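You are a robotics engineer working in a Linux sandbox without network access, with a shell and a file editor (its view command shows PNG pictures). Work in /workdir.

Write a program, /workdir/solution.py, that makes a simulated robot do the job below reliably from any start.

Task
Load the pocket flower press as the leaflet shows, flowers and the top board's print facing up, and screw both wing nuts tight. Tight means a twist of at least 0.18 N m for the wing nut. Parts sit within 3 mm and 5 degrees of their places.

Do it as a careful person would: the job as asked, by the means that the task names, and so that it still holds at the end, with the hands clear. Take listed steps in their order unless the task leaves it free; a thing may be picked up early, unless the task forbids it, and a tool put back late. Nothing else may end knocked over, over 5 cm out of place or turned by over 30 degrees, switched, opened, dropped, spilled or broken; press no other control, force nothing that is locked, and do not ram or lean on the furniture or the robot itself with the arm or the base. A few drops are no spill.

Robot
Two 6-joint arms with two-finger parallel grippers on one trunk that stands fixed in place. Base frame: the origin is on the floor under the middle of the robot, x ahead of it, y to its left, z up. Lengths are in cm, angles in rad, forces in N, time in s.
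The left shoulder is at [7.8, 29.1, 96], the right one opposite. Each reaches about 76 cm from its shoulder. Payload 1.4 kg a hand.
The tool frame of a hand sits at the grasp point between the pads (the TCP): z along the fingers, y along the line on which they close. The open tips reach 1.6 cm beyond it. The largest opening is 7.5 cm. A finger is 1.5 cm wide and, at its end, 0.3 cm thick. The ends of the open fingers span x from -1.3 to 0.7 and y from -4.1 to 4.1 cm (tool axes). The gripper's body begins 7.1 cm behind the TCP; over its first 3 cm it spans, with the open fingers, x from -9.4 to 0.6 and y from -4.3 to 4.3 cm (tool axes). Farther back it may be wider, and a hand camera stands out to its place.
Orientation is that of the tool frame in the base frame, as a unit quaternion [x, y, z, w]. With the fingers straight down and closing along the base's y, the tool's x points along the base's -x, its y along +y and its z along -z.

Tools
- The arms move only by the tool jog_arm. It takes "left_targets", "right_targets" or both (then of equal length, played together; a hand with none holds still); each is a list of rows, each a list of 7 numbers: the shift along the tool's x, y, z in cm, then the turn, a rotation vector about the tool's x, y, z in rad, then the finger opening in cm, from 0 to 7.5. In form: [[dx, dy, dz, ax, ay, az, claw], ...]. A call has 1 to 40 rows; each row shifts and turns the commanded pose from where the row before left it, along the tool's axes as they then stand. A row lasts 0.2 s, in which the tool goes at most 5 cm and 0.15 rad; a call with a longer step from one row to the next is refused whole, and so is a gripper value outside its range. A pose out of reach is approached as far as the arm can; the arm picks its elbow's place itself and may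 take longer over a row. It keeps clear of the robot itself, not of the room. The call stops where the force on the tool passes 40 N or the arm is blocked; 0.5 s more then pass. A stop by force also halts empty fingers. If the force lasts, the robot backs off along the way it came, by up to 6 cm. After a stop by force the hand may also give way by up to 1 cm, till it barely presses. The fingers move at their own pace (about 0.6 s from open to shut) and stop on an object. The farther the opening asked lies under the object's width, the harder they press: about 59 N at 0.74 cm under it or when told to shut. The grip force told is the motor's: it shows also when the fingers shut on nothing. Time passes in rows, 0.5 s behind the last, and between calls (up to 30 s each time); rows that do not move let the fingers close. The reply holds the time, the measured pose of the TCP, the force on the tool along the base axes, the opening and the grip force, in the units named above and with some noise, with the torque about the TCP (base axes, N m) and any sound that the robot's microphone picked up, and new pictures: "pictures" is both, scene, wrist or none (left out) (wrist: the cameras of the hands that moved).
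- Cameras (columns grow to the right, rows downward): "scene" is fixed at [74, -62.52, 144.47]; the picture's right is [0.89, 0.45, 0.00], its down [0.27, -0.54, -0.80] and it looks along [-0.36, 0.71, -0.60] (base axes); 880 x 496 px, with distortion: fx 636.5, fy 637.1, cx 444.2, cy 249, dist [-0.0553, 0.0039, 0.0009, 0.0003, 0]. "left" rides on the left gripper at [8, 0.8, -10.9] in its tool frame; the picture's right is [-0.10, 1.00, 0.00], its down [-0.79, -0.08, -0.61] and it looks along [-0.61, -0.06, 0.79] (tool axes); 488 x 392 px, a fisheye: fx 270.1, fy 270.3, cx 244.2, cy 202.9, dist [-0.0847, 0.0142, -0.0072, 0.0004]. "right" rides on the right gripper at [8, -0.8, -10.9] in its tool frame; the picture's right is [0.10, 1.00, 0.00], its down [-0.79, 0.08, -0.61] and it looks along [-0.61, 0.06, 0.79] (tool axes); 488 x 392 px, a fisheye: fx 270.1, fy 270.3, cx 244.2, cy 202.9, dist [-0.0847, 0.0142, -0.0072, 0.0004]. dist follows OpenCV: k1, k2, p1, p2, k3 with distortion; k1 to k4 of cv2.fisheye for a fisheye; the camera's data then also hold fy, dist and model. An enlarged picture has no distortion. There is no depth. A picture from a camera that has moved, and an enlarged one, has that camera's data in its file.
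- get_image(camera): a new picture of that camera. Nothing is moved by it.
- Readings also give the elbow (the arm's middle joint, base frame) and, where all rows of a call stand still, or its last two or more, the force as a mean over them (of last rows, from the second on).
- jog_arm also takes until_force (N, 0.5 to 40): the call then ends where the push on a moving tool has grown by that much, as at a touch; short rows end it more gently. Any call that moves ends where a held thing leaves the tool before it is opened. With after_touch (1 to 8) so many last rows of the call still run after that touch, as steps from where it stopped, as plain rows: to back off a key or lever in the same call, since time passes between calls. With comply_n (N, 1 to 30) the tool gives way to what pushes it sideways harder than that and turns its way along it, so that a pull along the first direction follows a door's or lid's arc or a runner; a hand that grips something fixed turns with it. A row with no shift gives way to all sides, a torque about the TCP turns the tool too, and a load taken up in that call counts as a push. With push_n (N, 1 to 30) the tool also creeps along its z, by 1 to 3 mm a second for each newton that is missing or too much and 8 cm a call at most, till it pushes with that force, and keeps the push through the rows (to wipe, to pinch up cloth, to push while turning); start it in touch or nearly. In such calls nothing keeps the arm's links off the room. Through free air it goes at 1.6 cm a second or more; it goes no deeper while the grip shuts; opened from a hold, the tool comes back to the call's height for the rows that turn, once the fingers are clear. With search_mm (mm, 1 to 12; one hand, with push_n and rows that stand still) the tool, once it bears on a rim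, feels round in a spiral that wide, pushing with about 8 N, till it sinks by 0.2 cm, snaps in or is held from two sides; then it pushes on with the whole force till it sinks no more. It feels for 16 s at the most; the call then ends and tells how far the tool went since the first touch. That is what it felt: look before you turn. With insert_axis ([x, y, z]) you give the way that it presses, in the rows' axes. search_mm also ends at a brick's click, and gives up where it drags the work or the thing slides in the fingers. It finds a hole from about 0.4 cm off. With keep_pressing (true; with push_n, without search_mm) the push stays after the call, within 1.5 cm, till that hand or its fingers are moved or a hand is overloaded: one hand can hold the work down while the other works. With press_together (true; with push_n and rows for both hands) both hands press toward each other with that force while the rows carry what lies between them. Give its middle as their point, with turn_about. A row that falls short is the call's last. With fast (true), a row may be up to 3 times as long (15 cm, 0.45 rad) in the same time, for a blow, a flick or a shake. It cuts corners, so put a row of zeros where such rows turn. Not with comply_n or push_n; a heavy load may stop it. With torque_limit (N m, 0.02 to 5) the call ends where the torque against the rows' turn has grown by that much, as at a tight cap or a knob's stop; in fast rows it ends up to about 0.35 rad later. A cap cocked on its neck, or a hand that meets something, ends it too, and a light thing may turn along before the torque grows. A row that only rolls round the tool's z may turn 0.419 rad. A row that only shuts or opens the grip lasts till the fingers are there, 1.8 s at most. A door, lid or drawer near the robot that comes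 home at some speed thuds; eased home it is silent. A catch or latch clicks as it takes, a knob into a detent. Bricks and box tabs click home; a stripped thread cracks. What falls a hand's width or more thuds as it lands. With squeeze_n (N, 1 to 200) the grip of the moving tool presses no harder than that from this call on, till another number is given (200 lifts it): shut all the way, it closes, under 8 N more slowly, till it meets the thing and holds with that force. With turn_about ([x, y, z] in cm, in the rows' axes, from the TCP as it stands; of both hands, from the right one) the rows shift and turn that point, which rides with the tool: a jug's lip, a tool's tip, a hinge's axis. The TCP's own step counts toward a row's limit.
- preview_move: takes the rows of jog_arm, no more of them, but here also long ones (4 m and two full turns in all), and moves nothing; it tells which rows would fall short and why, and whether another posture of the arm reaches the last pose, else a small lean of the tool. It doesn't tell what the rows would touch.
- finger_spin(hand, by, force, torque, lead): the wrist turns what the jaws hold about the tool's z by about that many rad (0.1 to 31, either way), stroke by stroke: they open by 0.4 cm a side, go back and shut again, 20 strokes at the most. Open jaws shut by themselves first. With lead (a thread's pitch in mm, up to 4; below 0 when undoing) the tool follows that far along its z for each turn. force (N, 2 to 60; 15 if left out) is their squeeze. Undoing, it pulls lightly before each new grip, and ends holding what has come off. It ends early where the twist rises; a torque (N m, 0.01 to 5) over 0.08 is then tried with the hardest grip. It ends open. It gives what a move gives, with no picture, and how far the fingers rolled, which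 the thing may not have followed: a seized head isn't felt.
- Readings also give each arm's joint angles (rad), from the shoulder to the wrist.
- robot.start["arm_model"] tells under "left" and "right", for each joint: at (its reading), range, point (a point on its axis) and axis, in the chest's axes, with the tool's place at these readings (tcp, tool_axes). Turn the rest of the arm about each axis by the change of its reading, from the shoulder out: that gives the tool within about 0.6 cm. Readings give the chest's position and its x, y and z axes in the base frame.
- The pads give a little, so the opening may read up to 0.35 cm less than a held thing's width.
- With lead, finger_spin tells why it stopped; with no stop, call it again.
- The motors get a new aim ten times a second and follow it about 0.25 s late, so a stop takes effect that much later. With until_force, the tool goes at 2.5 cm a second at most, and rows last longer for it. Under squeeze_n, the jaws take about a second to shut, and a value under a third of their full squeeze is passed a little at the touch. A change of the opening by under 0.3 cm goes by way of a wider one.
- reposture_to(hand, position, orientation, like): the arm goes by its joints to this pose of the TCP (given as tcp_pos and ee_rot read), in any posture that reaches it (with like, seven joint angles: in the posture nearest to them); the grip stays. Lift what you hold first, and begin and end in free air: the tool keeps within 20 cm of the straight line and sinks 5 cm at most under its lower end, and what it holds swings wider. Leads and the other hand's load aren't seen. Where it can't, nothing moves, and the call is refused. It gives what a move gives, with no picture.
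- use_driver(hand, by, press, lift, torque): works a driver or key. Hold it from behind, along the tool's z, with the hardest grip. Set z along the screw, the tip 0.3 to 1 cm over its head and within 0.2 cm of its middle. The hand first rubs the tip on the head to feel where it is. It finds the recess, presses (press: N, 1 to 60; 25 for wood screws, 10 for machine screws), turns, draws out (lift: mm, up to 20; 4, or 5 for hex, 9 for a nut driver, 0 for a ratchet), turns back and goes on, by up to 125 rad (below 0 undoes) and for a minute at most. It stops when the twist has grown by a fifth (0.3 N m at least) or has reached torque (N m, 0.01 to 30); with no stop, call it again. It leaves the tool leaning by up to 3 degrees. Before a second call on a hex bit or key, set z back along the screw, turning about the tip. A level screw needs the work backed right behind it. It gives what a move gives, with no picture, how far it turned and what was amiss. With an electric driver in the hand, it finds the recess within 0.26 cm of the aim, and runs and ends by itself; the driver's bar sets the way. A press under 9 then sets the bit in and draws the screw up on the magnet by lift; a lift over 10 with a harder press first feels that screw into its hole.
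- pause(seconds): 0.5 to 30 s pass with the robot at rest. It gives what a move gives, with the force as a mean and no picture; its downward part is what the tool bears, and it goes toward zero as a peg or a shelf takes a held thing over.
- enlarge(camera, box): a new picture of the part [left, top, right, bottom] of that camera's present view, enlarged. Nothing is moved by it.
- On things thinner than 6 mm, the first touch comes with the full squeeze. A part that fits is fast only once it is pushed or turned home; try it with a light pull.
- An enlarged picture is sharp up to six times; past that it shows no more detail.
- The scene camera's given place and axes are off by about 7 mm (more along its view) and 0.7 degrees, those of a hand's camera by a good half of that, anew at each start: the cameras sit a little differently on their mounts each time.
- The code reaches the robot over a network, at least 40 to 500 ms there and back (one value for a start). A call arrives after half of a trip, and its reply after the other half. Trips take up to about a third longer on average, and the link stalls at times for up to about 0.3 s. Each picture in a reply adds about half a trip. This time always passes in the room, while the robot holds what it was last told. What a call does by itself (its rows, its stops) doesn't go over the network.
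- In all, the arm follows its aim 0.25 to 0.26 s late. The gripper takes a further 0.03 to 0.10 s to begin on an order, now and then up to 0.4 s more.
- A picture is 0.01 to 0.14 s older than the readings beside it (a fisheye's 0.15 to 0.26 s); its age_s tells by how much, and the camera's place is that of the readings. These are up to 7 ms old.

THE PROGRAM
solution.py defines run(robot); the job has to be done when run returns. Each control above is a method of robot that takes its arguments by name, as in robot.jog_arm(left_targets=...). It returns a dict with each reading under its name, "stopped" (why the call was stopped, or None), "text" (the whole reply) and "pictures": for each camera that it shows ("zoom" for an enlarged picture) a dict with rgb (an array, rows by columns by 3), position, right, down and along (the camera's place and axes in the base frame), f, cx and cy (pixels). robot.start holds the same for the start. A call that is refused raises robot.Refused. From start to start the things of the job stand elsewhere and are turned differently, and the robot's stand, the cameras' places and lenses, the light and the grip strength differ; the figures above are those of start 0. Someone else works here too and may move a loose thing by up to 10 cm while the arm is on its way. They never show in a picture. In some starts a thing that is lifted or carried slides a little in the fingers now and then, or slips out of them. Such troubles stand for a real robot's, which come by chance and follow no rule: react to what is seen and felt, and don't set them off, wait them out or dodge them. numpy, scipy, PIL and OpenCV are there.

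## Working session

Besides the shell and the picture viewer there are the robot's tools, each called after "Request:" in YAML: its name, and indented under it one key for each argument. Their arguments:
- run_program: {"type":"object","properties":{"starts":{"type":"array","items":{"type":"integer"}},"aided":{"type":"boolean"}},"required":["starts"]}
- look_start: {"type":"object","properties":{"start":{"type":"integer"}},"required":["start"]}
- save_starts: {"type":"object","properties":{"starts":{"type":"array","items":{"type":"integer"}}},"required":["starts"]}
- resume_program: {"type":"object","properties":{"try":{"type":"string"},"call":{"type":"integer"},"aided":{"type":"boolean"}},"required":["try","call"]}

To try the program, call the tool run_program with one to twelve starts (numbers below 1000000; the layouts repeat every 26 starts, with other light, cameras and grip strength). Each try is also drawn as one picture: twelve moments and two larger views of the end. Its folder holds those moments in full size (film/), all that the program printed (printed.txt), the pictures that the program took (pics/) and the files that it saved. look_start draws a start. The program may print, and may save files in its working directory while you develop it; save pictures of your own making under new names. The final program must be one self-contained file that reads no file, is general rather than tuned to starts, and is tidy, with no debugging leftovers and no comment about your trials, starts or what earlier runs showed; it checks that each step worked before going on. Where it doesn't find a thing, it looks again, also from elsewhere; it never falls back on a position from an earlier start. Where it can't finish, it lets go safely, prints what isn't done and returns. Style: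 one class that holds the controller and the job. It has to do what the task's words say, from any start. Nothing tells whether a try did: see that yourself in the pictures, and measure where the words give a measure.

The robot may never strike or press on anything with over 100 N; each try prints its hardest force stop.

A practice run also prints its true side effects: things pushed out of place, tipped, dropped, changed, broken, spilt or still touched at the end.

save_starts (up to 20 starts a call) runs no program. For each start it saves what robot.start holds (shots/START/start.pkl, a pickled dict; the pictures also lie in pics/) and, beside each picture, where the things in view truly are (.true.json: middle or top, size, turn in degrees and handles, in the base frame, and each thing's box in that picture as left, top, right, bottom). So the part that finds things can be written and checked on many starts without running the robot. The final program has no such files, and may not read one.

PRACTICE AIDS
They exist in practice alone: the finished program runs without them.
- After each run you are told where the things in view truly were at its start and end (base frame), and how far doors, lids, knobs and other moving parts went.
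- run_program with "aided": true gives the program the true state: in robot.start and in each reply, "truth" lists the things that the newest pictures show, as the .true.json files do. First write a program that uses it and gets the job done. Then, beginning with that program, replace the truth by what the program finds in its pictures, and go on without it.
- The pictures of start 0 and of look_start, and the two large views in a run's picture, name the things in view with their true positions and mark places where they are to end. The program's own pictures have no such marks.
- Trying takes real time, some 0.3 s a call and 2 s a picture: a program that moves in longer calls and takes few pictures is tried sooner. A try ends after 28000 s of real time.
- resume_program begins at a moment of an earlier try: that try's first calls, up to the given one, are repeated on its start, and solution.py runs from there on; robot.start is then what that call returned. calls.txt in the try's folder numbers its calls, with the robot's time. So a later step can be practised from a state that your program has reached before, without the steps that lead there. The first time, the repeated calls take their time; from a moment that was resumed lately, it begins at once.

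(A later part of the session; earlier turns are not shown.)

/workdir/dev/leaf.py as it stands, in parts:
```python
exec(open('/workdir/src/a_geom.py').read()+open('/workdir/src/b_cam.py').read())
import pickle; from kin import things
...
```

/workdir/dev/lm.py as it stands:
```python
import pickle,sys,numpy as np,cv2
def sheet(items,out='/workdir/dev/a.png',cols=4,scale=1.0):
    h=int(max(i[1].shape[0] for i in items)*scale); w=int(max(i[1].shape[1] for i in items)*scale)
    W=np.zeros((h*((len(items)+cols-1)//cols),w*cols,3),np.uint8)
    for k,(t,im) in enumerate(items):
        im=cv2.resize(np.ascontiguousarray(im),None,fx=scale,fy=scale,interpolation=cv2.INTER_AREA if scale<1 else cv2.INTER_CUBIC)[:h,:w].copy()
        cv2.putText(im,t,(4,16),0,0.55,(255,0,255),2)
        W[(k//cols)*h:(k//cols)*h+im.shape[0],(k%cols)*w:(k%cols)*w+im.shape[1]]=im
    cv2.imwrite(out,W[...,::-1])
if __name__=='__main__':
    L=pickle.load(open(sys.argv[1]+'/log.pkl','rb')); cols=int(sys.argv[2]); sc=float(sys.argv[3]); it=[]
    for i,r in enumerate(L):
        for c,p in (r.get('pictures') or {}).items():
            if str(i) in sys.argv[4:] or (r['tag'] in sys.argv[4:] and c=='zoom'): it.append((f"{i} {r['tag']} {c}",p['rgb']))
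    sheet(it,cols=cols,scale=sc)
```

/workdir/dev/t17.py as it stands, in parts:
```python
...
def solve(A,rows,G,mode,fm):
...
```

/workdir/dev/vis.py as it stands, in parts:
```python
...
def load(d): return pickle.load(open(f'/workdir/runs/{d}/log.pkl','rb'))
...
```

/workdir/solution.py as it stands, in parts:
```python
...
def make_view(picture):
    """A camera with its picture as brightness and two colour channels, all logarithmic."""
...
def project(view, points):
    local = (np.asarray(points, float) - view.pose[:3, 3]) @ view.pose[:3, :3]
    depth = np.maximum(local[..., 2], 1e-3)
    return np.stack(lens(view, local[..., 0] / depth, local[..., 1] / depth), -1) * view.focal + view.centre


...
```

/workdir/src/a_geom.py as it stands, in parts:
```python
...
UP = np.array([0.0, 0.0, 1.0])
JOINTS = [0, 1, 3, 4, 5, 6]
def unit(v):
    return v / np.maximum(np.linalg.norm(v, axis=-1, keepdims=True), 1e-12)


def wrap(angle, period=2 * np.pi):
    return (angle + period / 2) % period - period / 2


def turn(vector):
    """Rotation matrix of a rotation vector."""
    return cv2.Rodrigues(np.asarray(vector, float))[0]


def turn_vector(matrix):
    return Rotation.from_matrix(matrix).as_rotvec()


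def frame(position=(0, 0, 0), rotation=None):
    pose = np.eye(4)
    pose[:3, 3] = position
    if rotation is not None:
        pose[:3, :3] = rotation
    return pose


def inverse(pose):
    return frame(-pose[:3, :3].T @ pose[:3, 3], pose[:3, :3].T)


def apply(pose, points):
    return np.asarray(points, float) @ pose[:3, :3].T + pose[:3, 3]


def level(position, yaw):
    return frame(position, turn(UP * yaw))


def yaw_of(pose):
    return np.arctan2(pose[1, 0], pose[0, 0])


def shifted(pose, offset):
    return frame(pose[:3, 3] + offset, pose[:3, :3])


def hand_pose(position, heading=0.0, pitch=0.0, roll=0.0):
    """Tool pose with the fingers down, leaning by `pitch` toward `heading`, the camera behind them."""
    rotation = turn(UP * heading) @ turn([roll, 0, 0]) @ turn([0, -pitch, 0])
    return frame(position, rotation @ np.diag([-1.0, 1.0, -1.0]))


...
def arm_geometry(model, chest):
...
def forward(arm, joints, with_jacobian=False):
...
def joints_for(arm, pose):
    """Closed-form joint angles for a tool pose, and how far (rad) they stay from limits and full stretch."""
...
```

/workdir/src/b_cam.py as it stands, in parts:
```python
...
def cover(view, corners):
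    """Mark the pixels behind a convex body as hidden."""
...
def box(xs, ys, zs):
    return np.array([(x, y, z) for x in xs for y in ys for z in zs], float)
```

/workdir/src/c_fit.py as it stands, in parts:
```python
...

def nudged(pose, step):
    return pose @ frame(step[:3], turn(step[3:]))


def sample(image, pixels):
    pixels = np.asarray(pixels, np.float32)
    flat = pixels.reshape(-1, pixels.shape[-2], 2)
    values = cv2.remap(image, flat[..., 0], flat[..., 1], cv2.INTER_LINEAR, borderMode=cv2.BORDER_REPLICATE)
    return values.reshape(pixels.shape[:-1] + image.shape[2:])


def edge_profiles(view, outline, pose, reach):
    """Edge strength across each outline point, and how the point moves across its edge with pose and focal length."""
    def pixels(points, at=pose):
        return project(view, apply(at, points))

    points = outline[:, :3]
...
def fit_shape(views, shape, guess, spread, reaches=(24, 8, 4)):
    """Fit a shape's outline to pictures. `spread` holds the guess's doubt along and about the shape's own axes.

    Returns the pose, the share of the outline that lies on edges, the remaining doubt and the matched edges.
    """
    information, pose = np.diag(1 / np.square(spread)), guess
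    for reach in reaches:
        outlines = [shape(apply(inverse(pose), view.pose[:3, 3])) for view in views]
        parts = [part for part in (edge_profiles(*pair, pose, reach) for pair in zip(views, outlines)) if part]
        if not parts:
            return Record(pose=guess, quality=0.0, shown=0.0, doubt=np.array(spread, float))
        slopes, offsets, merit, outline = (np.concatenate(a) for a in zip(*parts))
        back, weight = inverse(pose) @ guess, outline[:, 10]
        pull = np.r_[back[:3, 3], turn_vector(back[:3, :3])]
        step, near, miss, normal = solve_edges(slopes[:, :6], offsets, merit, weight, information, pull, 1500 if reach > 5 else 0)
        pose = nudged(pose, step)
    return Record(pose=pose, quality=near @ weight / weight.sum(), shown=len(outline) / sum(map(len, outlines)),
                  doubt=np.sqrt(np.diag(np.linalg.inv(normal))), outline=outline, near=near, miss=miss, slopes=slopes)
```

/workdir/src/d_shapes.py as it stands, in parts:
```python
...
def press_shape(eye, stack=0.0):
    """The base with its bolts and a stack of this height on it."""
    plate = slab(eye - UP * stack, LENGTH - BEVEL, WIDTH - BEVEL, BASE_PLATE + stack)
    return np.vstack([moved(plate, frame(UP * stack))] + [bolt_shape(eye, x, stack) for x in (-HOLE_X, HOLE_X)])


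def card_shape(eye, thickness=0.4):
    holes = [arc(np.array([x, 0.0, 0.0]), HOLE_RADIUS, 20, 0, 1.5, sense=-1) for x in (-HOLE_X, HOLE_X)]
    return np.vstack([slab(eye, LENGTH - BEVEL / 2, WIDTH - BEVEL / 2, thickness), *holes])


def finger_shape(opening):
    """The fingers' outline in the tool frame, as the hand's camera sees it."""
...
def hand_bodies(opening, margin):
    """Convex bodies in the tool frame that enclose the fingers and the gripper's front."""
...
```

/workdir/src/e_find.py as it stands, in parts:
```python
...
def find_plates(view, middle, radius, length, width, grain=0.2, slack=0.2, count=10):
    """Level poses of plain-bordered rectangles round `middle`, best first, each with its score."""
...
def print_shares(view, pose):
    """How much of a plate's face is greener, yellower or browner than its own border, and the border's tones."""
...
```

```bash
cd /workdir; cat >> src/e_find.py <<'E'


def plate_shape(kind, stack=0.0):
    return (lambda eye: press_shape(eye, stack)) if kind == "press" else (lambda eye: card_shape(eye, THICKNESS[kind]))


def face_kind(view, pose):
    """Which print a plate's face bears; "plain" for bare wood or card."""
    face = print_shares(view, pose)
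    if face is None:
        return None
    if face.green > 0.22:
        return "fern"
    if face.yellow > 0.05 and face.border[2] < 0.25:
        return "daisy"
    if face.border[2] > 0.12:
        return "board" if face.brown > 0.14 else "plain" if face.plain > 0.88 else None
    return None


def marks_seen(fit):
    """The share of a fit's holes or bolts that lies on edges."""
    marks = fit.outline[:, 10] > 1 if fit.quality else np.zeros(0, bool)
    return fit.near[marks].mean() if marks.any() else 0.0


def identify(view, guess, spread):
    """Name and place the plate that lies about at `guess`, or return None."""
    fits = {kind: fit_shape([view], plate_shape(kind), guess, spread, (10, 4, 3)) for kind in ("press", "vent", "board")}
    best = max(fits, key=lambda kind: fits[kind].quality + 0.3 * marks_seen(fits[kind]))
    face = face_kind(view, fits[best].pose)
    kind = ("press" if best == "press" else "vent") if face == "plain" else face
    fit = fits.get(kind, fits["vent"])
    if kind is None or marks_seen(fit) < 0.6 or fit.quality < (0.55 if kind == "vent" else 0.42):
        return None
    return Record(kind=kind, pose=fit.pose, merit=(fit.quality + marks_seen(fit)) * min(1.0, 0.5 + fit.shown))
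E
cat > src/g_core.py <<'E'


FRICTION = np.array([4.5, 14.0, 10.0, 6.0, 8.0, 6.5]) / 1000    # rad by which each joint trails its command
PLAY = 0.0031                                                   # rad of slack between the first motor and the arm
OPEN = 7.5
CARRY = 86.0                                                    # tool height that clears everything on the table


class Unfinished(Exception):
    """A step of the job that could not be done."""


class FlowerPress:
    """Drives both arms and loads the press."""

    def __init__(self, robot):
        self.robot = robot
        self.left, self.right = self.arms = [self.make_arm(robot.start, side) for side in ("left", "right")]
        self.seen = []
        self.press = None
        self.stack = 0.0

    # ---- arm state -------------------------------------------------------------------------------------------

    @staticmethod
    def make_arm(start, side):
        arm = arm_geometry(start["arm_model"][side], np.array(start["chest position"]))
        arm.side, arm.hub = side, arm.points[0] * [1, 1, 0]
        arm.read, arm.swivel, arm.aim = arm.at.copy(), arm.at[0], arm.at.copy()
        arm.opening = arm.width = min(start[side + "_width"], OPEN)
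        arm.camera = make_view(start["pictures"][side])
        arm.given_mount = arm.mount = inverse(arm.tool) @ arm.camera.pose
        arm.offsets, arm.zoom, arm.calibrated, arm.held = np.zeros(6), 1.0, False, None
        return arm

    @staticmethod
    def linked(arm):
        """The motors' readings, with the first joint where its slack has left it."""
        return np.r_[arm.swivel, arm.read[1:]]

    def tool(self, arm):
        """Where the tool truly is."""
        return forward(arm, self.linked(arm) + arm.offsets)

    @staticmethod
    def aimed(arm):
        return forward(arm, arm.aim + arm.offsets)

    @staticmethod
    def margin(arm, pose):
        """How far the joints stay from their limits at a true tool pose; negative if it is out of reach."""
        joints, margin = joints_for(arm, pose)
        return min(margin, joints_for(arm, forward(arm, joints - arm.offsets))[1])

    @staticmethod
    def note_joints(arm, joints):
        arm.read = joints
        arm.swivel = np.clip(arm.swivel, joints[0] - PLAY, joints[0] + PLAY)

    def note_readings(self, reply):
        weights = np.r_[[80.0] * 3, [800.0] * 3]
        for arm in self.arms:
            joints = np.array(reply[arm.side + "_joint angles"])[JOINTS]
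            pose, jacobian = forward(arm, joints, True)
            told = frame(reply[arm.side + "_tcp_pos"], Rotation.from_quat(reply[arm.side + "_ee_rot"]).as_matrix())
            rows = jacobian * weights[:, None]
            finer = np.linalg.solve(rows.T @ rows + np.eye(6) * 1700 ** 2, rows.T @ (difference(told, pose) * weights))
            self.note_joints(arm, joints + finer)
            arm.width = reply[arm.side + "_width"]

    # ---- motion ----------------------------------------------------------------------------------------------

    def jog(self, arm, aims, openings=None, **options):
        """Send joint aims (as the motors read them), one a row. Returns False if the robot stopped early."""
        openings = np.clip(np.broadcast_to(arm.opening if openings is None else openings, len(aims)), 0, OPEN)
        for first in range(0, len(aims), 40):
            rows, before = [], forward(arm, arm.aim)
            for aim, opening in zip(aims[first:first + 40], openings[first:]):
                pose = forward(arm, aim)
                step, before = inverse(before) @ pose, pose
                rows.append([*step[:3, 3].tolist(), *turn_vector(step[:3, :3]).tolist(), float(opening)])
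                arm.swivel = np.clip(arm.swivel, aim[0] - PLAY - FRICTION[0], aim[0] + PLAY + FRICTION[0])
                arm.aim, arm.opening = aim, opening
            reply = self.robot.jog_arm(**{arm.side + "_targets": rows}, **options)
            self.note_readings(reply)
            if reply["stopped"] or "out of reach" in reply["text"]:
                arm.aim = arm.read.copy()
                return False
        return True

    @staticmethod
    def line_to(arm, start, goal, pace=1.0):
        """Joint aims that take the tool along a straight line, starting and ending gently."""
        end = joints_for(arm, goal)[0] - arm.offsets
        first, last = forward(arm, start), forward(arm, end)
        way = difference(last, first)
        size = max(np.linalg.norm(way[:3]) / 2.5, np.linalg.norm(way[3:]) / 0.08, np.abs(end - start).max() / 0.085)
        shares = np.linspace(0, 1, int(np.ceil(size / pace + 0.5)) + 1)[1:]
        aims = []
        for share in shares ** 2 * (3 - 2 * shares):
            rough = start + (end - start) * share
            joints, margin = joints_for(arm, frame(first[:3, 3] + way[:3] * share, forward(arm, rough)[:3, :3]))
            aims.append(joints if margin > 0 else rough)
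        return aims

    def move(self, arm, *goals, opening=None, pace=1.0):
        """Go through true tool poses in straight lines, leading each joint by its friction at the end."""
        aims = [arm.aim]
        for goal in goals:
            start = aims[-1]
            aims += self.line_to(arm, start, goal, pace)
        end = aims[-1]
        lead = np.clip((end - (start if len(goals) > 1 else arm.read)) / 0.004, -1, 1) * FRICTION
        aims[-1] = end + lead
        return self.jog(arm, aims[1:] + [end + lead, end], opening)

    def settle(self, arm, goal, point=(0, 0, 0), tolerance=(0.05, 0.15, 0.02, 0.005), tries=10):
        """Nudge the joints until a point of the tool is at its goal.

        `tolerance` is sideways and upward (cm), then of tilt and heading (rad). The wrist takes the small errors.
        """
        scale = np.array(tolerance)[[0, 0, 1, 2, 2, 3]]
        effort, point = np.ones(6), frame(point)
        for _ in range(tries):
            pose, jacobian = forward(arm, self.linked(arm) + arm.offsets, True)
            jacobian[:3] += np.cross(jacobian[3:].T, apply(pose, point[:3, 3]) - pose[:3, 3]).T
            error = difference(goal @ point, pose @ point) / scale
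            if np.abs(error).max() < 1:
                return True
            weights = np.where(np.abs(error) < 0.7, [2, 2, 0.3, 0.3, 0.3, 1], [2, 2, 1, 1, 1, 1])
            rows = jacobian / scale[:, None] * weights[:, None]
            change = np.linalg.solve(rows.T @ rows + np.diag([60, 20, 20, 10, 10, 10]) ** 2, rows.T @ (error * weights))
            active = np.abs(change) > [0.004, 0.003, 0.004, 0.0008, 0.0008, 0.002]
            rows = rows * active
            change = np.linalg.solve(rows.T @ rows + np.eye(6) * 25, rows.T @ (error * weights))
            before, end = arm.read, arm.read + change
            if active[0]:
                end[0] = arm.swivel + change[0] + PLAY * np.sign(change[0])
            push = end + np.sign(change) * FRICTION * effort * active
            if not self.jog(arm, [push, push, end]):
                return False
            done = (arm.read - before)[active] / (end - before)[active]
            effort[active] *= np.where(done < 0.4, 1.3, np.where(done > 1.6, 0.7, 1.0))
        return False

    def grip(self, arm, opening, squeeze=None):
        options = {} if squeeze is None else {"squeeze_n": squeeze}
        self.jog(arm, [arm.aim] * 3, opening, **options)

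    @staticmethod
    def bearing(arm, point):
        """Direction and distance of a point from the arm's upright axis."""
        way = np.asarray(point)[:2] - arm.hub[:2]
        return np.arctan2(way[1], way[0]), np.hypot(*way)

    @staticmethod
    def polar(arm, bearing, distance, height):
        return arm.hub + [distance * np.cos(bearing), distance * np.sin(bearing), height]

    def leaning(self, arm, position, heading, pitch=0.0, roll=0.0):
        """The most upright hand pose at a position that the arm reaches, or None."""
        for lean in np.arange(pitch, np.radians(56), 0.04):
            pose = hand_pose(position, heading, lean, roll)
            if self.margin(arm, pose) > 0.08:
                return pose
        return None

    def within_reach(self, arm, pose):
        """The pose, drawn toward the arm's axis as far as needed to reach it."""
        inward = unit((arm.hub - pose[:3, 3]) * [1, 1, 0])
        for step in np.arange(0, 25, 0.5):
            if self.margin(arm, shifted(pose, inward * step)) > 0.03:
                return shifted(pose, inward * step)
        return pose

    def travel(self, arm, goal, opening=None):
        """Go to a pose over the things on the table; a wide swing is made with the arm drawn in."""
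        def raised(pose):
            return self.within_reach(arm, shifted(pose, UP * max(0.0, CARRY - pose[2, 3])))

        start = self.aimed(arm)
        if np.linalg.norm((goal - start)[:2, 3]) < 2.0:
            return self.move(arm, goal, opening=opening)
        (first, near), (last, far) = self.bearing(arm, start[:3, 3]), self.bearing(arm, goal[:3, 3])
        stops = [raised(start)] if start[2, 3] < CARRY - 0.5 else []
        if abs(last - first) > 0.35:
            halfway = forward(arm, (arm.aim + joints_for(arm, goal)[0]) / 2)
            distance = max(min(near, far) - 16 * min(abs(last - first), 0.7), 27.0)
            stops.append(self.within_reach(arm, frame(self.polar(arm, (first + last) / 2, distance, max(CARRY + 1, halfway[2, 3])), halfway[:3, :3])))
        stops += [raised(goal), goal] if goal[2, 3] < CARRY - 0.5 else [goal]
        return self.move(arm, *stops, opening=opening)

    def park(self, arm):
        bearing = 0.3 if arm is self.left else -0.7
        self.travel(arm, hand_pose(self.polar(arm, bearing, 25, 96), bearing))

    # ---- seeing ----------------------------------------------------------------------------------------------

    def posed(self, arm, view):
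        """Give a hand's picture the place and focal length that the calibration now tells."""
        view.tool = forward(arm, view.joints + arm.offsets)
        view.pose, view.focal = view.tool @ arm.mount, view.given_focal * arm.zoom
        return view

    def look(self, arm, points=None):
        """A picture from the hand's camera, enlarged round the points, with the hand itself masked."""
        area = None
        if points is not None:
            camera = Record(**{**vars(arm.camera), "pose": self.tool(arm) @ arm.mount})
            pixels = np.clip(project(camera, points), 0, camera.size)
            middle, half = (pixels.min(0) + pixels.max(0)) / 2, max(np.ptp(pixels, axis=0).max() / 2, 42)
            area = [*np.maximum(middle - half, 0).tolist(), *np.minimum(middle + half, camera.size).tolist()]
        reply = self.robot.enlarge(camera=arm.side, box=area) if area else self.robot.get_image(camera=arm.side)
        view = make_view(reply["pictures"]["zoom" if area else arm.side])
        self.note_joints(arm, joints_for(arm, view.pose @ inverse(arm.given_mount))[0])
        view.joints, view.given_focal, view.opening = self.linked(arm), view.focal, arm.width
        self.posed(arm, view)
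        for body in hand_bodies(arm.width, 0.12 if arm.calibrated else 0.3):
            cover(view, apply(view.tool, body))
        return view

    def fit(self, view, shape, guess, spread, reaches):
        return fit_shape([view], shape, guess, spread, reaches)

    def fit_fingers(self, arm, view):
        bare = Record(**{**vars(view), "pose": np.eye(4), "hidden": None})
        return self.fit(bare, lambda eye: finger_shape(view.opening), inverse(arm.mount), [0.5] * 3 + [0.001] * 3, (16, 5, 3))

    def plates_in(self, view, middle, radius, rough=False):
        """Every plate of the kit that a picture shows round a point."""
        spread = [0.6, 0.4, 0.6, 0.06, 0.06, 0.05] if rough else [0.5, 0.4, 0.5, 0.015, 0.015, 0.04]
        middle = np.r_[middle[:2], TABLE + 2.1]
        candidates = find_plates(view, middle, radius, LENGTH, WIDTH, slack=0.3 if rough else 0.2, count=9)
        found = (identify(view, candidate.pose, spread) for candidate in candidates if candidate.score > 0.22)
        return [plate for plate in found if plate]

    def remember(self, plates):
        for plate in sorted(plates, key=lambda plate: -plate.merit):
            if all(np.linalg.norm((plate.pose - other.pose)[:2, 3]) > 4.0 for other in self.seen):
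                self.seen.append(plate)

    def lookout(self, arm, bearing, pitch=0.3):
        """A wide picture of the table from above, with the arm drawn in."""
        self.travel(arm, hand_pose(self.polar(arm, bearing, 33, 98), bearing, pitch))
        return self.look(arm)

    # ---- calibration -----------------------------------------------------------------------------------------

    def adjust(self, arm, fingers, sightings, target, spread):
        """Solve for joint offsets, camera mount, focal length and the target's level pose from matched edges."""
        def equations(fit, noise):
            weights = np.sqrt(fit.near * fit.outline[:, 10]) / noise
            basis, triangle = np.linalg.qr(fit.slopes * weights[:, None])
            return triangle, basis.T @ (fit.miss * weights)

        def residuals(x):
            mount, place = nudged(arm.given_mount, x[6:12]), target @ level([x[13], x[14], 0], x[15])
            parts = [x / prior]
            for (triangle, miss), fit in finger_terms:
                parts.append(triangle @ np.r_[step_between(fit.pose, inverse(mount)), x[12] - np.log(fit.zoom)] - miss)
            for (triangle, miss), whiten, view, fit in sight_terms:
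                seen = inverse(forward(arm, view.joints + x[:6]) @ mount) @ place
                parts.append(whiten @ (triangle @ np.r_[step_between(fit.relative, seen), x[12] - np.log(fit.zoom)] - miss))
            return np.concatenate(parts)

        prior = np.r_[[0.03] * 5, 0.06, 0.4, 0.4, 0.6, [0.007] * 3, 0.015, spread]
        finger_terms, sight_terms = [(equations(fit, 1.0), fit) for fit in fingers], []
        for view, fit in sightings:
            triangle, miss = equations(fit, 1.5)
            pose, jacobian = forward(arm, view.joints + arm.offsets, True)
            jacobian[:3] += np.cross(jacobian[3:].T, fit.pose[:3, 3] - pose[:3, 3]).T
            wobble = triangle[:, :6] @ np.kron(np.eye(2), fit.pose[:3, :3].T) @ jacobian * 0.001
            whiten = np.linalg.inv(np.linalg.cholesky(np.eye(7) + wobble @ wobble.T))
            sight_terms.append(((triangle, miss), whiten, view, fit))
        start = np.r_[arm.offsets, step_between(arm.given_mount, arm.mount), np.log(arm.zoom), 0, 0, 0]
        result = least_squares(residuals, start, x_scale=prior, loss="soft_l1", f_scale=2.0, max_nfev=15)
        x = result.x
        arm.offsets, arm.mount, arm.zoom = x[:6], nudged(arm.given_mount, x[6:12]), np.exp(x[12])
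        misfit = np.sqrt(np.mean(result.fun[16 + 7 * len(fingers):].reshape(-1, 7) ** 2, 1))
        return target @ level([x[13], x[14], 0], x[15]), misfit

    def viewpoint(self, arm, target, swing, pitch, roll, distance):
        """A hand pose from which the target shows ahead of the fingers, or None if the arm can't get there."""
        heading = self.bearing(arm, target)[0] + swing
        for lean in np.arange(pitch, 0.7, 0.05):
            pose = hand_pose((0, 0, 0), heading, lean, roll)
            pose[:3, 3] = target - apply(pose, np.array([8.0, 0, -11]) + distance * unit(np.array([-0.33, 0, 1])))
            pose[2, 3] = max(pose[2, 3], CARRY)
            if self.margin(arm, pose) > 0.1:
                return pose
        return None

    def sight_press(self, view, guess, spread, rough):
        """Fit the press near a guess; a rough guess is first improved by looking for its rectangle."""
        guesses = [guess]
        if rough:
            plates = find_plates(view, guess[:3, 3] + UP * self.stack, 15, LENGTH, WIDTH, 0.15, 0.35, 2)
            guesses = [level(plate.pose[:3, 3] - UP * self.stack, yaw_of(guess) + wrap(yaw_of(plate.pose) - yaw_of(guess), np.pi))
                       for plate in plates] + guesses
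        fits = [self.fit(view, plate_shape("press", self.stack), guess, spread, (24, 10, 4) if rough else (10, 4)) for guess in guesses]
        fit = max(fits, key=lambda fit: fit.quality + marks_seen(fit))
        return fit if fit.quality > 0.45 and marks_seen(fit) > 0.55 else None

    def calibrate(self, arm):
        """Find the arm's joint offsets and its camera's true mount and lens from views of the press and the fingers."""
        def stamped(view, fit):
            fit.zoom, fit.relative = arm.zoom, inverse(view.pose) @ fit.pose
            return fit

        known = any(other.calibrated for other in self.arms)
        target = level(np.r_[self.press[:2, 3], TABLE + BASE_TOP], yaw_of(self.press))
        spread = [0.2, 0.2, 0.02] if known else [3.0, 3.0, 0.2]
        place, sightings, fingers = target, [], []
        for swing, pitch, roll, distance in ((0, 0.1, 0, 27), (0, 0.5, 0, 30), (-0.9, 0.2, 0.2, 24), (-0.4, 0.1, -0.25, 23),
                                             (0.1, 0.25, 0.25, 22), (0.7, 0.15, -0.1, 25), (0.3, 0.3, 0.1, 26), (0, 0, 0, 22)):
            mirror = 1 if arm is self.left else -1
            pose = self.viewpoint(arm, place[:3, 3], swing * mirror, pitch, roll * mirror, distance)
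            if pose is None:
                continue
            self.travel(arm, pose, OPEN)
            if not fingers:
                view = self.look(arm, apply(self.tool(arm), box((0.7,), (-6.5, 6.5), (2, -5))))
                fingers = [stamped(view, fit) for fit in [self.fit_fingers(arm, view)] if fit.quality > 0.6]
            rough = len(sightings) < 3
            margin = 4.0 if not sightings else 1.5
            view = self.look(arm, apply(place, box((-8 - margin, 8 + margin), (-3 - margin, 3 + margin), (0, 3))))
            fit = self.sight_press(view, place, [0.6] * 3 + [0.05] * 3 if rough else [0.4] * 3 + [0.02] * 3, rough)
            if fit:
                sightings.append((view, stamped(view, fit)))
                place, misfit = self.adjust(arm, fingers, sightings, target, spread)
        for _ in range(2):
            views = [self.posed(arm, view) for view, _ in sightings]
            fits = [self.sight_press(view, place, [0.1] * 3 + [0.003] * 3, False) for view in views]
            sightings = [(view, stamped(view, fit)) for view, fit in zip(views, fits) if fit]
            if len(sightings) < 5 or not fingers:
                return False
            place, misfit = self.adjust(arm, fingers, sightings, target, spread)
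        self.press, arm.calibrated, arm.misfit = place, np.sum(misfit < 2.5) >= 5, misfit
        return arm.calibrated

    def survey(self):
        """Find the press, calibrate the left arm on it and note where the plates lie."""
        arm, views = self.left, []
        self.park(self.right)
        for bearing in (-0.55, -0.8, -0.25, 0.1):
            views.append(self.lookout(arm, bearing))
            plates = self.plates_in(views[-1], self.polar(arm, bearing, 45, 0), 34, rough=True)
            for press in sorted((plate for plate in plates if plate.kind == "press"), key=lambda plate: -plate.merit):
                self.press = press.pose
                if self.calibrate(arm):
                    self.remember(self.plates_in(self.posed(arm, views[-1]), self.polar(arm, bearing, 48, 0), 38))
                    return
        raise Unfinished("the base of the press was not found")
E
python - <<'E'
s=open('/workdir/src/a_geom.py').read()
s=s.replace('''def hand_pose(''','''def nudged(pose, step):
    return pose @ frame(step[:3], turn(step[3:]))


def step_between(pose, other):
    """The shift and turn, in the first pose's own axes, that lead to the other."""
    step = inverse(pose) @ other
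    return np.r_[step[:3, 3], turn_vector(step[:3, :3])]


def difference(goal, pose):
    """The shift and turn, in base axes, that lead from a pose to its goal."""
    return np.r_[goal[:3, 3] - pose[:3, 3], turn_vector(goal[:3, :3] @ pose[:3, :3].T)]


def hand_pose(''')
open('/workdir/src/a_geom.py','w').write(s)
s=open('/workdir/src/c_fit.py').read()
s=s.replace('''def nudged(pose, step):
    return pose @ frame(step[:3], turn(step[3:]))


''','')
s=s.replace('''        back, weight = inverse(pose) @ guess, outline[:, 10]
        pull = np.r_[back[:3, 3], turn_vector(back[:3, :3])]
''','''        pull, weight = step_between(pose, guess), outline[:, 10]
''')
open('/workdir/src/c_fit.py','w').write(s)
E
cat > dev/harness.py <<'E'


# ================= development harness =================
import pickle, copy, traceback, os
np.set_printoptions(precision=2, suppress=True, linewidth=220)
D = np.radians
class Rec:
    def __init__(s, robot): s.r = robot; s.start = robot.start; s.Refused = robot.Refused; s.log = []; s.n = 0; s.truth = robot.start.get('truth'); s.last = robot.start
    def __getattr__(s, name):
        def f(**k):
            r = getattr(s.r, name)(**k); s.n += 1
            s.log.append(dict({a: b for a, b in r.items() if a != 'pictures'}, call=(name, k), n=s.n))
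            if 'clock' in r: s.last = r
            if r.get('truth'): s.truth = r['truth']
            ex = [l for l in r['text'].split('\n') if l and not l.startswith(('left', 'right_', 'right j', 'chest', 'clock', 'truth')) and 'times; it has' not in l]
            if ex: print('   >>', s.n, name, ex)
            return r
        return f
def P(T): return '(%.2f %.2f %.2f | %.1f %.1f %.1f)' % (*T[:3, 3], *np.degrees([np.arcsin(T[2, 1]), -np.arcsin(T[2, 0]), yaw_of(T)]))
class Dev(FlowerPress):
    def __init__(s, robot):
        FlowerPress.__init__(s, Rec(robot)); s.dev = Record(fits=[], points={}, settles=[], t0=time.process_time())
    def say(s, *a): print('%d t%.0f' % (s.robot.n, s.robot.last['clock']), *a, flush=True)
    def fit(s, view, shape, guess, spread, reaches):
        f = FlowerPress.fit(s, view, shape, guess, spread, reaches)
        s.dev.fits.append(Record(n=s.robot.n, who=traceback.extract_stack(limit=3)[0].name+'/'+traceback.extract_stack(limit=3)[1].name, view=Record(**{**vars(view), 'image': None, 'hidden': None if view.hidden is None else view.hidden.astype(np.uint8)}), guess=guess, spread=spread, reaches=reaches, fit=f))
        return f
    def settle(s, arm, goal, point=(0, 0, 0), *a, **k):
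        n = s.robot.n; e0 = difference(goal @ frame(point), s.tool(arm) @ frame(point))
        r = FlowerPress.settle(s, arm, goal, point, *a, **k); e = difference(goal @ frame(point), s.tool(arm) @ frame(point))
        s.dev.settles.append((n, s.robot.n - n, r, e0, e)); return r
    def checkpoint(s, name):
        s.dev.points[name] = (s.robot.n, copy.deepcopy({k: v for k, v in vars(s).items() if k not in ('robot', 'dev')})); s.say('CHECKPOINT', name)
    def restore(s, run, name):
        n, state = pickle.load(open(f'/workdir/runs/{run}/log.pkl', 'rb'))['points'][name]; vars(s).update(state); s.robot.n = n
    def true(s, name): return [t for t in s.robot.truth or [] if t['name'] == name]
    def save(s):
        print('cpu %.0f calls %d clock %.0f' % (time.process_time() - s.dev.t0, s.robot.n, s.robot.last['clock']))
        pickle.dump(dict(log=s.robot.log, fits=s.dev.fits, points=s.dev.points, settles=s.dev.settles), open('log.pkl', 'wb'))
E
cat > dev/e5.py <<'E'
def run(robot):
    s=Dev(robot)
    try:
        s.survey(); a=s.left
        s.say('press',P(s.press),'off',np.degrees(a.offsets),'mount',step_between(a.given_mount,a.mount)*[1,1,1,57,57,57],'zoom %.3f'%a.zoom,'misfit',a.misfit)
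        s.say([(p.kind,p.pose[:3,3].round(1).tolist(),round(p.merit,2)) for p in s.seen])
        s.checkpoint('surveyed')
        rng=np.random.default_rng(0); y=wrap(yaw_of(s.press),np.pi)
        for i in range(10):
            T=hand_pose(s.press[:3,3]+[0,0,6.5]+rng.uniform(-1,1,3)*[3,3,1],y,0.25); s.move(a,T); s.settle(a,T,(-3,0,1))
        for n,k,r,e0,e in s.dev.settles: print(k,r,e0*[10,10,10,57,57,57],e*[10,10,10,57,57,57])
        s.park(a); a=s.right; s.calibrate(a)
        s.say('press',P(s.press),'off',np.degrees(a.offsets),'mount',step_between(a.given_mount,a.mount)*[1,1,1,57,57,57],'zoom %.3f'%a.zoom,'misfit',a.misfit)
    finally: s.save()
E
cat > dev/build.sh <<'E'
#!/bin/sh
cd /workdir; cat src/[a-y]_*.py dev/harness.py dev/$1.py > solution.py; python -m py_compile solution.py
E
chmod +x dev/build.sh; dev/build.sh e5
cat > dev/fits.py <<'E'
# usage: fits.py RUN cols scale selector...   (selector: call number, a-b range, or name substring)
from vis import *
def overlay(f,k=1):
    v=f.view; im=cv2.resize(v.rgb,None,fx=k,fy=k,interpolation=cv2.INTER_CUBIC).copy()
    if v.hidden is not None:
        c,_=cv2.findContours(cv2.resize(v.hidden,None,fx=k,fy=k,interpolation=cv2.INTER_NEAREST),cv2.RETR_LIST,cv2.CHAIN_APPROX_SIMPLE); cv2.drawContours(im,c,-1,(0,90,255),1)
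    if f.fit.quality:
        for (u,w),n in zip((project(v,apply(f.fit.pose,f.fit.outline[:,:3]))+.5)*k-.5,f.fit.near):
            cv2.circle(im,(int(u*8),int(w*8)),7,(0,255,0) if n>.4 else (255,0,255),-1,cv2.LINE_AA,3)
    return im
if __name__=='__main__':
    L=load(sys.argv[1]); it=[]
    def sel(f):
        for a in sys.argv[4:]:
            if a.isdigit(): ok=f.n==int(a)
            elif a[0].isdigit(): lo,hi=map(int,a.split('-')); ok=lo<=f.n<=hi
            else: ok=a in f.who
            if ok: return True
    last={}
    for f in L['fits']:
        if sel(f):
            key=(f.view.rgb.sum(),f.who.split('/')[1])
            if key not in last or f.fit.quality>=last[key].fit.quality-.02: last[key]=f
    k=float(sys.argv[3])
    sheet([('%d %s q%.2f m%.2f'%(f.n,f.who.split('/')[1][:14],f.fit.quality,marks_seen(f.fit)),overlay(f,k)) for f in last.values()],cols=int(sys.argv[2]))
E
```

```text
(no output)
```

Request:
run_program:
  starts: [2,3,21,6]
  aided: true

```text
start 2: the program ran to its end; ended at 149 s after 83 calls; force stops 0; side effects: none; picture: runs/008_start2/film.png
truly, at the start (base frame, cm): pocket press base middle [43.1, 6.4, 78.9], turned -46.0 degrees; fern blotter middle [60.9, -2.6, 77.8], turned -42.0 degrees; vent card middle [49.5, 12.4, 77.8], turned -48.0 degrees; daisy blotter middle [35.5, 31.0, 77.8], turned -34.0 degrees; vent card middle [32.2, 2.6, 77.8], turned -46.0 degrees; top board middle [43.9, 37.9, 78.1], turned -49.0 degrees; thick washer middle [51.3, -12.6, 78.0], turned -58.0 degrees; thick washer middle [54.3, -17.3, 78.0], turned -58.0 degrees; wing nut middle [55.1, -10.2, 77.7], turned -58.0 degrees; wing nut middle [58.1, -15.0, 77.7], turned -58.0 degrees; paper cup middle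 [30.9, 49.4, 80.5], turned 135.0 degrees; drying rest middle [35.5, 31.0, 76.8], turned -34.0 degrees; petal card middle [44.2, 51.2, 76.1], turned 133.0 degrees; drying rest middle [43.9, 37.9, 76.8], turned -49.0 degrees; waxed sheet middle [26.9, 24.0, 76.0], turned 135.0 degrees; ruled pad middle [3.3, 56.9, 76.2], turned 138.0 degrees
truly, at the end (base frame, cm): pocket press base middle [43.1, 6.4, 78.9], turned -46.0 degrees; fern blotter middle [60.9, -2.6, 77.8], turned -42.0 degrees; vent card middle [49.5, 12.4, 77.8], turned -48.0 degrees; daisy blotter middle [35.5, 31.0, 77.8], turned -34.0 degrees; vent card middle [32.2, 2.6, 77.8], turned -46.0 degrees; top board middle [43.9, 37.9, 78.1], turned -49.0 degrees; thick washer middle [51.3, -12.6, 78.0], turned -58.0 degrees; thick washer middle [54.3, -17.3, 78.0], turned -58.0 degrees; wing nut middle [55.1, -10.2, 77.7], turned -58.0 degrees; wing nut middle [58.1, -15.0, 77.7], turned -58.0 degrees; drying rest middle [49.5, 12.4, 76.8], turned -48.0 degrees; paper cup middle [30.9, 49.4, 80.5], turned 135.0 degrees; drying rest middle [35.5, 31.0, 76.8], turned -34.0 degrees; drying rest middle [60.9, -2.6, 76.8], turned -42.0 degrees; drying rest middle [43.9, 37.9, 76.8], turned -49.0 degrees; waxed sheet middle [26.9, 24.0, 76.0], turned 135.0 degrees
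   >> 3 get_image ['taken']
20 t40 press (43.09 6.13 78.20 | 0.0 -0.0 -46.3) off [-0.09  0.01  0.18 -0.15 -0.48  0.8 ] mount [-0.23  0.52  0.78  0.32  0.2   0.11] zoom 0.996 misfit [0.22 0.68 0.65 0.73 0.53 0.47 0.66 0.63]
20 t40 [('vent', [49.6, 12.1, 77.7], np.float64(1.58)), ('vent', [32.2, 2.4, 77.9], np.float64(1.55)), ('fern', [60.6, -2.8, 78.1], np.float64(1.54)), ('daisy', [35.5, 30.7, 78.0], np.float64(1.52)), ('press', [43.1, 6.1, 78.0], np.float64(1.42))]
20 t40 CHECKPOINT surveyed
3 True [ 0.38 -1.67  2.63 -0.29 -0.2  -0.34] [-0.09  0.3  -0.35  0.44  0.4   0.14]
10 False [ 2.23 -0.03  3.98 -0.37 -0.54  0.1 ] [ 1.27 -0.52  1.24  0.04  0.28 -0.03]
6 True [ 1.08  0.22 -1.33 -0.03  0.29 -0.12] [-0.03  0.29  1.1  -0.06  0.63  0.04]
1 True [ 2.28 -0.39  1.33  0.13  0.03  0.01] [ 0.02 -0.28  1.41  0.09  0.61 -0.07]
2 True [ 0.28 -2.81  0.34 -0.24  0.02 -0.1 ] [ 0.05 -0.36 -0.19  0.46 -0.01  0.06]
1 True [ 1.45  0.13  2.48 -0.08 -0.13  0.21] [-0.09 -0.39  1.37 -0.22  0.39  0.11]
1 True [ 0.39 -1.94  0.51 -0.05 -0.06  0.01] [ 0.36  0.02  0.03  0.55 -0.12 -0.08]
9 True [-0.03  0.58  1.96 -0.22  0.16  0.01] [0.46 0.14 1.32 0.53 0.26 0.02]
1 True [ 2.36  0.48  0.55  0.   -0.23  0.28] [-0.14  0.23  0.34 -0.15  0.41  0.03]
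1 True [ 0.92  0.87  0.05 -0.06 -0.05 -0.22] [-0.14 -0.26 -0.26 -0.44  0.31  0.05]
83 t148 press (43.41 6.42 78.20 | 0.0 -0.0 -45.6) off [-0.12  0.14  0.44 -0.87 -0.   -0.76] mount [ 0.56  0.71  0.21  0.01  0.25 -0.06] zoom 0.995 misfit [1.08 0.55 1.03 1.13 1.2  0.81 0.75 0.91]
cpu 14 calls 83 clock 148

start 3: the program ran to its end; ended at 131 s after 76 calls; force stops 0; side effects: none; picture: runs/008_start3/film.png
truly, at the start (base frame, cm): pocket press base middle [45.0, 0.3, 78.9], turned -41.0 degrees; fern blotter middle [64.4, -8.9, 77.8], turned -21.0 degrees; vent card middle [53.4, 7.7, 77.8], turned -45.0 degrees; daisy blotter middle [37.2, 24.7, 77.8], turned -41.0 degrees; vent card middle [41.2, -9.7, 77.8], turned -48.0 degrees; top board middle [44.1, 28.7, 78.1], turned -43.0 degrees; thick washer middle [50.1, -21.1, 78.0], turned -64.0 degrees; thick washer middle [52.6, -26.1, 78.0], turned -64.0 degrees; wing nut middle [53.0, -18.9, 77.7], turned 115.0 degrees; wing nut middle [56.5, -24.2, 77.7], turned -64.0 degrees; waxed sheet middle [26.9, 17.0, 76.0], turned 135.0 degrees; drying rest middle [37.2, 24.7, 76.8], turned -41.0 degrees; peg board middle [53.3, -22.7, 77.0], turned -64.0 degrees; drying rest middle [53.4, 7.7, 76.8], turned -45.0 degrees; drying rest middle [44.1, 28.7, 76.8], turned -43.0 degrees; paper cup middle [30.9, 42.3, 80.5], turned 135.0 degrees
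truly, at the end (base frame, cm): pocket press base middle [45.0, 0.3, 78.9], turned -41.0 degrees; fern blotter middle [64.4, -8.9, 77.8], turned -21.0 degrees; vent card middle [53.4, 7.7, 77.8], turned -45.0 degrees; daisy blotter middle [37.2, 24.7, 77.8], turned -41.0 degrees; vent card middle [41.2, -9.7, 77.8], turned -48.0 degrees; top board middle [44.1, 28.7, 78.1], turned -43.0 degrees; thick washer middle [50.1, -21.1, 78.0], turned -64.0 degrees; thick washer middle [52.6, -26.1, 78.0], turned -64.0 degrees; wing nut middle [53.0, -18.9, 77.7], turned 115.0 degrees; wing nut middle [56.5, -24.2, 77.7], turned -64.0 degrees; drying rest middle [53.4, 7.7, 76.8], turned -45.0 degrees; paper cup middle [30.9, 42.3, 80.5], turned 135.0 degrees; drying rest middle [37.2, 24.7, 76.8], turned -41.0 degrees; drying rest middle [64.4, -8.9, 76.8], turned -21.0 degrees; petal card middle [44.2, 44.2, 76.1], turned 133.0 degrees; drying rest middle [44.1, 28.7, 76.8], turned -43.0 degrees
   >> 3 get_image ['taken']
20 t37 press (44.07 -0.33 78.20 | 0.0 -0.0 -41.6) off [-0.19  0.07  0.75  1.56 -1.07  1.78] mount [-0.    0.25 -0.49  0.18 -0.28  0.12] zoom 0.997 misfit [1.   0.62 1.04 1.1  0.91 0.6  0.48 0.85]
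20 t37 [('daisy', [36.3, 24.3, 77.8], np.float64(1.6)), ('vent', [52.5, 7.1, 77.7], np.float64(1.6)), ('board', [43.3, 28.2, 78.3], np.float64(1.48)), ('press', [44.0, -0.2, 77.8], np.float64(1.38)), ('fern', [62.7, -9.0, 78.1], np.float64(1.2))]
20 t37 CHECKPOINT surveyed
10 False [ 0.2  -2.94  2.37 -0.46 -0.26 -0.25] [-0.65  0.52 -2.07  0.14 -0.29 -0.06]
2 True [ 1.79 -0.1   2.22 -0.34 -0.44  0.15] [ 0.24  0.02  0.81 -0.31  0.05  0.08]
2 True [ 0.65  1.51 -1.16 -0.02 -0.02  0.21] [ 0.1   0.41 -0.88 -0.37  0.15  0.12]
1 True [ 0.21  0.86 -3.3  -0.02  0.34 -0.12] [ 0.03  0.2  -0.76 -0.39  0.25  0.08]
1 True [-0.46 -1.68  3.13 -0.15 -0.1  -0.07] [-0.07 -0.36  1.28  0.27 -0.21  0.04]
3 True [ 1.14  1.1   1.2  -0.07 -0.17 -0.01] [ 0.27  0.02  0.78 -0.45  0.13  0.17]
2 True [-1.32 -0.33 -1.12  0.2  -0.05 -0.34] [ 0.39  0.08  0.46 -0.14 -0.67  0.07]
3 True [ 0.94  1.19  2.8  -0.31 -0.36  0.21] [ 0.49 -0.11  0.12 -0.91 -0.22  0.12]
3 True [ 0.04  1.86 -4.33  0.18  0.27  0.01] [ 0.42 -0.47 -0.15 -0.67  0.03  0.04]
1 True [-0.69  1.82 -0.77 -0.1   0.14  0.01] [ 0.45  0.11 -0.83 -0.53 -0.07 -0.03]
76 t131 press (44.12 -0.20 78.20 | 0.0 -0.0 -43.1) off [-1.15  0.82 -0.58  4.75  0.6   2.74] mount [-0.29  0.02 -0.03  0.06 -0.16 -0.2 ] zoom 0.996 misfit [0.63 0.77 1.1  0.7  0.83 1.3 ]
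cpu 13 calls 76 clock 131

start 21: the program ran to its end; ended at 131 s after 67 calls; force stops 0; side effects: none; picture: runs/008_start21/film.png
truly, at the start (base frame, cm): pocket press base middle [40.6, 4.3, 78.9], turned -44.0 degrees; fern blotter middle [57.2, -5.1, 77.8], turned -28.0 degrees; vent card middle [47.1, 11.2, 77.8], turned -50.0 degrees; daisy blotter middle [31.7, 30.4, 77.8], turned -45.0 degrees; vent card middle [30.9, -2.6, 77.8], turned -36.0 degrees; top board middle [41.1, 34.5, 78.1], turned -47.0 degrees; thick washer middle [45.0, -17.4, 78.0], turned -37.0 degrees; thick washer middle [49.5, -20.8, 78.0], turned -37.0 degrees; wing nut middle [47.6, -13.9, 77.7], turned -37.0 degrees; wing nut middle [52.1, -17.2, 77.7], turned -37.0 degrees; waxed sheet middle [23.3, 20.5, 76.0], turned 135.0 degrees; drying rest middle [47.1, 11.2, 76.8], turned -50.0 degrees; drying rest middle [31.7, 30.4, 76.8], turned -45.0 degrees; drying rest middle [41.1, 34.5, 76.8], turned -47.0 degrees; peg board middle [48.5, -17.3, 77.0], turned -37.0 degrees; paper cup middle [27.4, 45.8, 80.5], turned 135.0 degrees
truly, at the end (base frame, cm): pocket press base middle [40.6, 4.3, 78.9], turned -44.0 degrees; fern blotter middle [57.2, -5.1, 77.8], turned -28.0 degrees; vent card middle [47.1, 11.2, 77.8], turned -50.0 degrees; daisy blotter middle [31.7, 30.4, 77.8], turned -45.0 degrees; vent card middle [30.9, -2.6, 77.8], turned -36.0 degrees; top board middle [41.1, 34.5, 78.1], turned -47.0 degrees; thick washer middle [45.0, -17.4, 78.0], turned -37.0 degrees; thick washer middle [49.5, -20.8, 78.0], turned -37.0 degrees; wing nut middle [47.6, -13.9, 77.7], turned -37.0 degrees; wing nut middle [52.1, -17.2, 77.7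], turned -37.0 degrees; drying rest middle [47.1, 11.2, 76.8], turned -50.0 degrees; paper cup middle [27.4, 45.8, 80.5], turned 135.0 degrees; drying rest middle [31.7, 30.4, 76.8], turned -45.0 degrees; drying rest middle [41.1, 34.5, 76.8], turned -47.0 degrees; drying rest middle [57.2, -5.1, 76.8], turned -28.0 degrees; petal card middle [40.7, 47.7, 76.1], turned 133.0 degrees
   >> 3 get_image ['taken']
20 t42 press (40.17 4.54 78.20 | 0.0 -0.0 -43.5) off [-0.16 -0.04  0.66  0.71  0.19 -4.55] mount [-0.11  0.31 -0.55 -0.12 -0.16 -0.04] zoom 0.991 misfit [0.57 2.7  0.55 1.35 0.75 0.62 0.93 1.75]
20 t42 [('vent', [46.7, 11.7, 77.8], np.float64(1.65)), ('vent', [30.6, -2.3, 78.1], np.float64(1.63)), ('fern', [56.7, -4.4, 78.0], np.float64(1.61)), ('board', [40.6, 35.2, 77.9], np.float64(1.47)), ('press', [40.2, 4.7, 78.1], np.float64(1.43))]
20 t42 CHECKPOINT surveyed
2 True [-0.05 -1.6   2.28 -0.31 -0.49 -0.19] [ 0.19  0.12  0.3   0.26 -0.52 -0.09]
1 True [ 1.91  0.92  1.35 -0.04 -0.36  0.32] [ 0.19 -0.32  1.42 -0.43  0.11 -0.13]
4 True [ 1.98  0.59  0.27  0.1  -0.14  0.12] [ 0.46  0.14 -0.07 -0.08  0.29  0.04]
2 True [ 0.79  0.64 -1.53 -0.07  0.14  0.01] [-0.13  0.21 -0.68 -0.27  0.33 -0.05]
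1 True [ 0.17 -1.13 -0.77  0.15 -0.11  0.11] [-0.47 -0.3  -1.15  0.4   0.   -0.14]
1 True [ 1.64  0.96  1.79 -0.26 -0.57  0.19] [ 0.16  0.15 -0.49 -0.45 -0.03  0.08]
3 True [-0.12 -1.35 -0.55  0.04 -0.01  0.07] [ 0.01 -0.27 -0.53  0.26 -0.02 -0.13]
3 True [ 1.5   0.73  1.22 -0.13 -0.29  0.01] [ 0.47 -0.04  1.06 -0.39  0.03 -0.  ]
1 True [ 2.04 -0.11 -0.2  -0.12  0.03  0.22] [ 0.14 -0.32 -0.15 -0.28  0.5   0.11]
1 True [ 2.26  0.68  0.17  0.05 -0.16  0.04] [-0.06  0.37 -0.12 -0.13  0.44 -0.08]
67 t130 press (40.91 5.24 78.20 | 0.0 -0.0 -42.8) off [ 1.55 -0.04  0.22 -2.71  0.97 -0.41] mount [-0.13  0.06  0.16  0.14 -0.08 -0.32] zoom 0.995 misfit [0.61 0.35 0.89 0.38 0.59 0.7  0.55 0.56]
cpu 14 calls 67 clock 130

start 6: the program ran to its end; ended at 176 s after 100 calls; force stops 0; side effects: none; picture: runs/008_start6/film.png
truly, at the start (base frame, cm): pocket press base middle [46.9, 19.2, 78.9], turned -42.0 degrees; fern blotter middle [65.9, 10.7, 77.8], turned -41.0 degrees; vent card middle [53.7, 24.7, 77.8], turned -45.0 degrees; daisy blotter middle [40.2, 42.0, 77.8], turned -48.0 degrees; vent card middle [40.3, 13.7, 77.8], turned -47.0 degrees; top board middle [44.8, 50.3, 78.1], turned -50.0 degrees; thick washer middle [49.4, 1.3, 78.0], turned -38.0 degrees; thick washer middle [53.8, -2.2, 78.0], turned -38.0 degrees; wing nut middle [52.2, 4.8, 77.7], turned -38.0 degrees; wing nut middle [56.6, 1.3, 77.7], turned -38.0 degrees; waxed sheet middle [30.4, 34.6, 76.0], turned 135.0 degrees; drying rest middle [40.3, 13.7, 76.8], turned -47.0 degrees; drying rest middle [53.7, 24.7, 76.8], turned -45.0 degrees; drying rest middle [44.8, 50.3, 76.8], turned -50.0 degrees; peg board middle [53.0, 1.3, 77.0], turned -38.0 degrees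; paper cup middle [34.5, 60.0, 80.5], turned 135.0 degrees
truly, at the end (base frame, cm): pocket press base middle [46.9, 19.2, 78.9], turned -42.0 degrees; fern blotter middle [65.9, 10.7, 77.8], turned -41.0 degrees; vent card middle [53.7, 24.7, 77.8], turned -45.0 degrees; daisy blotter middle [40.2, 42.0, 77.8], turned -48.0 degrees; vent card middle [40.3, 13.7, 77.8], turned -47.0 degrees; top board middle [44.8, 50.3, 78.1], turned -50.0 degrees; thick washer middle [49.4, 1.3, 78.0], turned -38.0 degrees; thick washer middle [53.8, -2.2, 78.0], turned -38.0 degrees; wing nut middle [52.2, 4.8, 77.7], turned -38.0 degrees; wing nut middle [56.6, 1.3, 77.7], turned -38.0 degrees; drying rest middle [53.7, 24.7, 76.8], turned -45.0 degrees; waxed sheet middle [30.4, 34.6, 76.0], turned 135.0 degrees; peg board middle [53.0, 1.3, 77.0], turned -38.0 degrees; drying rest middle [40.2, 42.0, 76.8], turned -48.0 degrees; drying rest middle [65.9, 10.7, 76.8], turned -41.0 degrees; drying rest middle [44.8, 50.3, 76.8], turned -50.0 degrees
   >> 3 get_image ['taken']
20 t40 press (46.35 18.71 78.20 | 0.0 -0.0 -42.3) off [ 0.02 -0.3   0.7   0.72 -0.89  1.24] mount [-0.21  0.18 -0.3   0.13  0.   -0.02] zoom 0.990 misfit [0.5  1.04 1.04 0.56 0.87 1.05 0.7  0.81]
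20 t40 [('vent', [53.1, 23.9, 78.0], np.float64(1.69)), ('vent', [39.8, 13.0, 77.8], np.float64(1.67)), ('press', [46.2, 18.4, 78.2], np.float64(1.5))]
20 t40 CHECKPOINT surveyed
10 False [ 0.14 -1.81  1.91 -0.19 -0.32 -0.07] [-0.07 -0.44 -0.15  0.21 -0.34  0.01]
10 False [ 1.26  0.64  1.91 -0.17 -0.23  0.16] [ 0.74  0.02  0.83 -0.35 -0.01  0.12]
2 True [ 1.44  0.96  0.74 -0.03 -0.14 -0.04] [ 0.25 -0.35  0.8  -0.46  0.26  0.03]
4 True [ 1.7   0.77  0.62 -0.14 -0.17  0.23] [-0.32  0.03  1.17 -0.38  0.29 -0.08]
3 True [ 0.31 -1.38 -1.75  0.12  0.1  -0.05] [ 0.32  0.   -0.49  0.49 -0.13 -0.02]
4 True [ 0.73  1.2   1.93 -0.09 -0.44  0.22] [ 0.23  0.14 -0.96 -0.4  -0.16  0.14]
8 True [ 1.22 -1.53 -0.75 -0.21 -0.25 -0.26] [-0.   -0.15 -0.24  0.13 -0.06  0.08]
2 True [ 0.61  0.6   0.94 -0.16 -0.01 -0.01] [ 0.35  0.02  0.98 -0.36  0.07  0.07]
10 False [ 2.08 -1.15  2.24 -0.13 -0.41 -0.13] [ 0.58  0.43  1.62 -0.19  0.09  0.04]
1 True [ 0.44  1.38 -0.07 -0.01 -0.22 -0.05] [ 0.31  0.5   0.14 -0.32 -0.14  0.17]
100 t175 press (47.28 19.69 78.20 | 0.0 -0.0 -41.0) off [ 1.76  0.3  -0.24 -2.04  3.73  2.53] mount [ 0.17  0.46  1.14 -0.12  0.14  0.14] zoom 0.981 misfit [0.42 0.99 0.72 1.36 0.71 0.33]
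cpu 13 calls 100 clock 175
```

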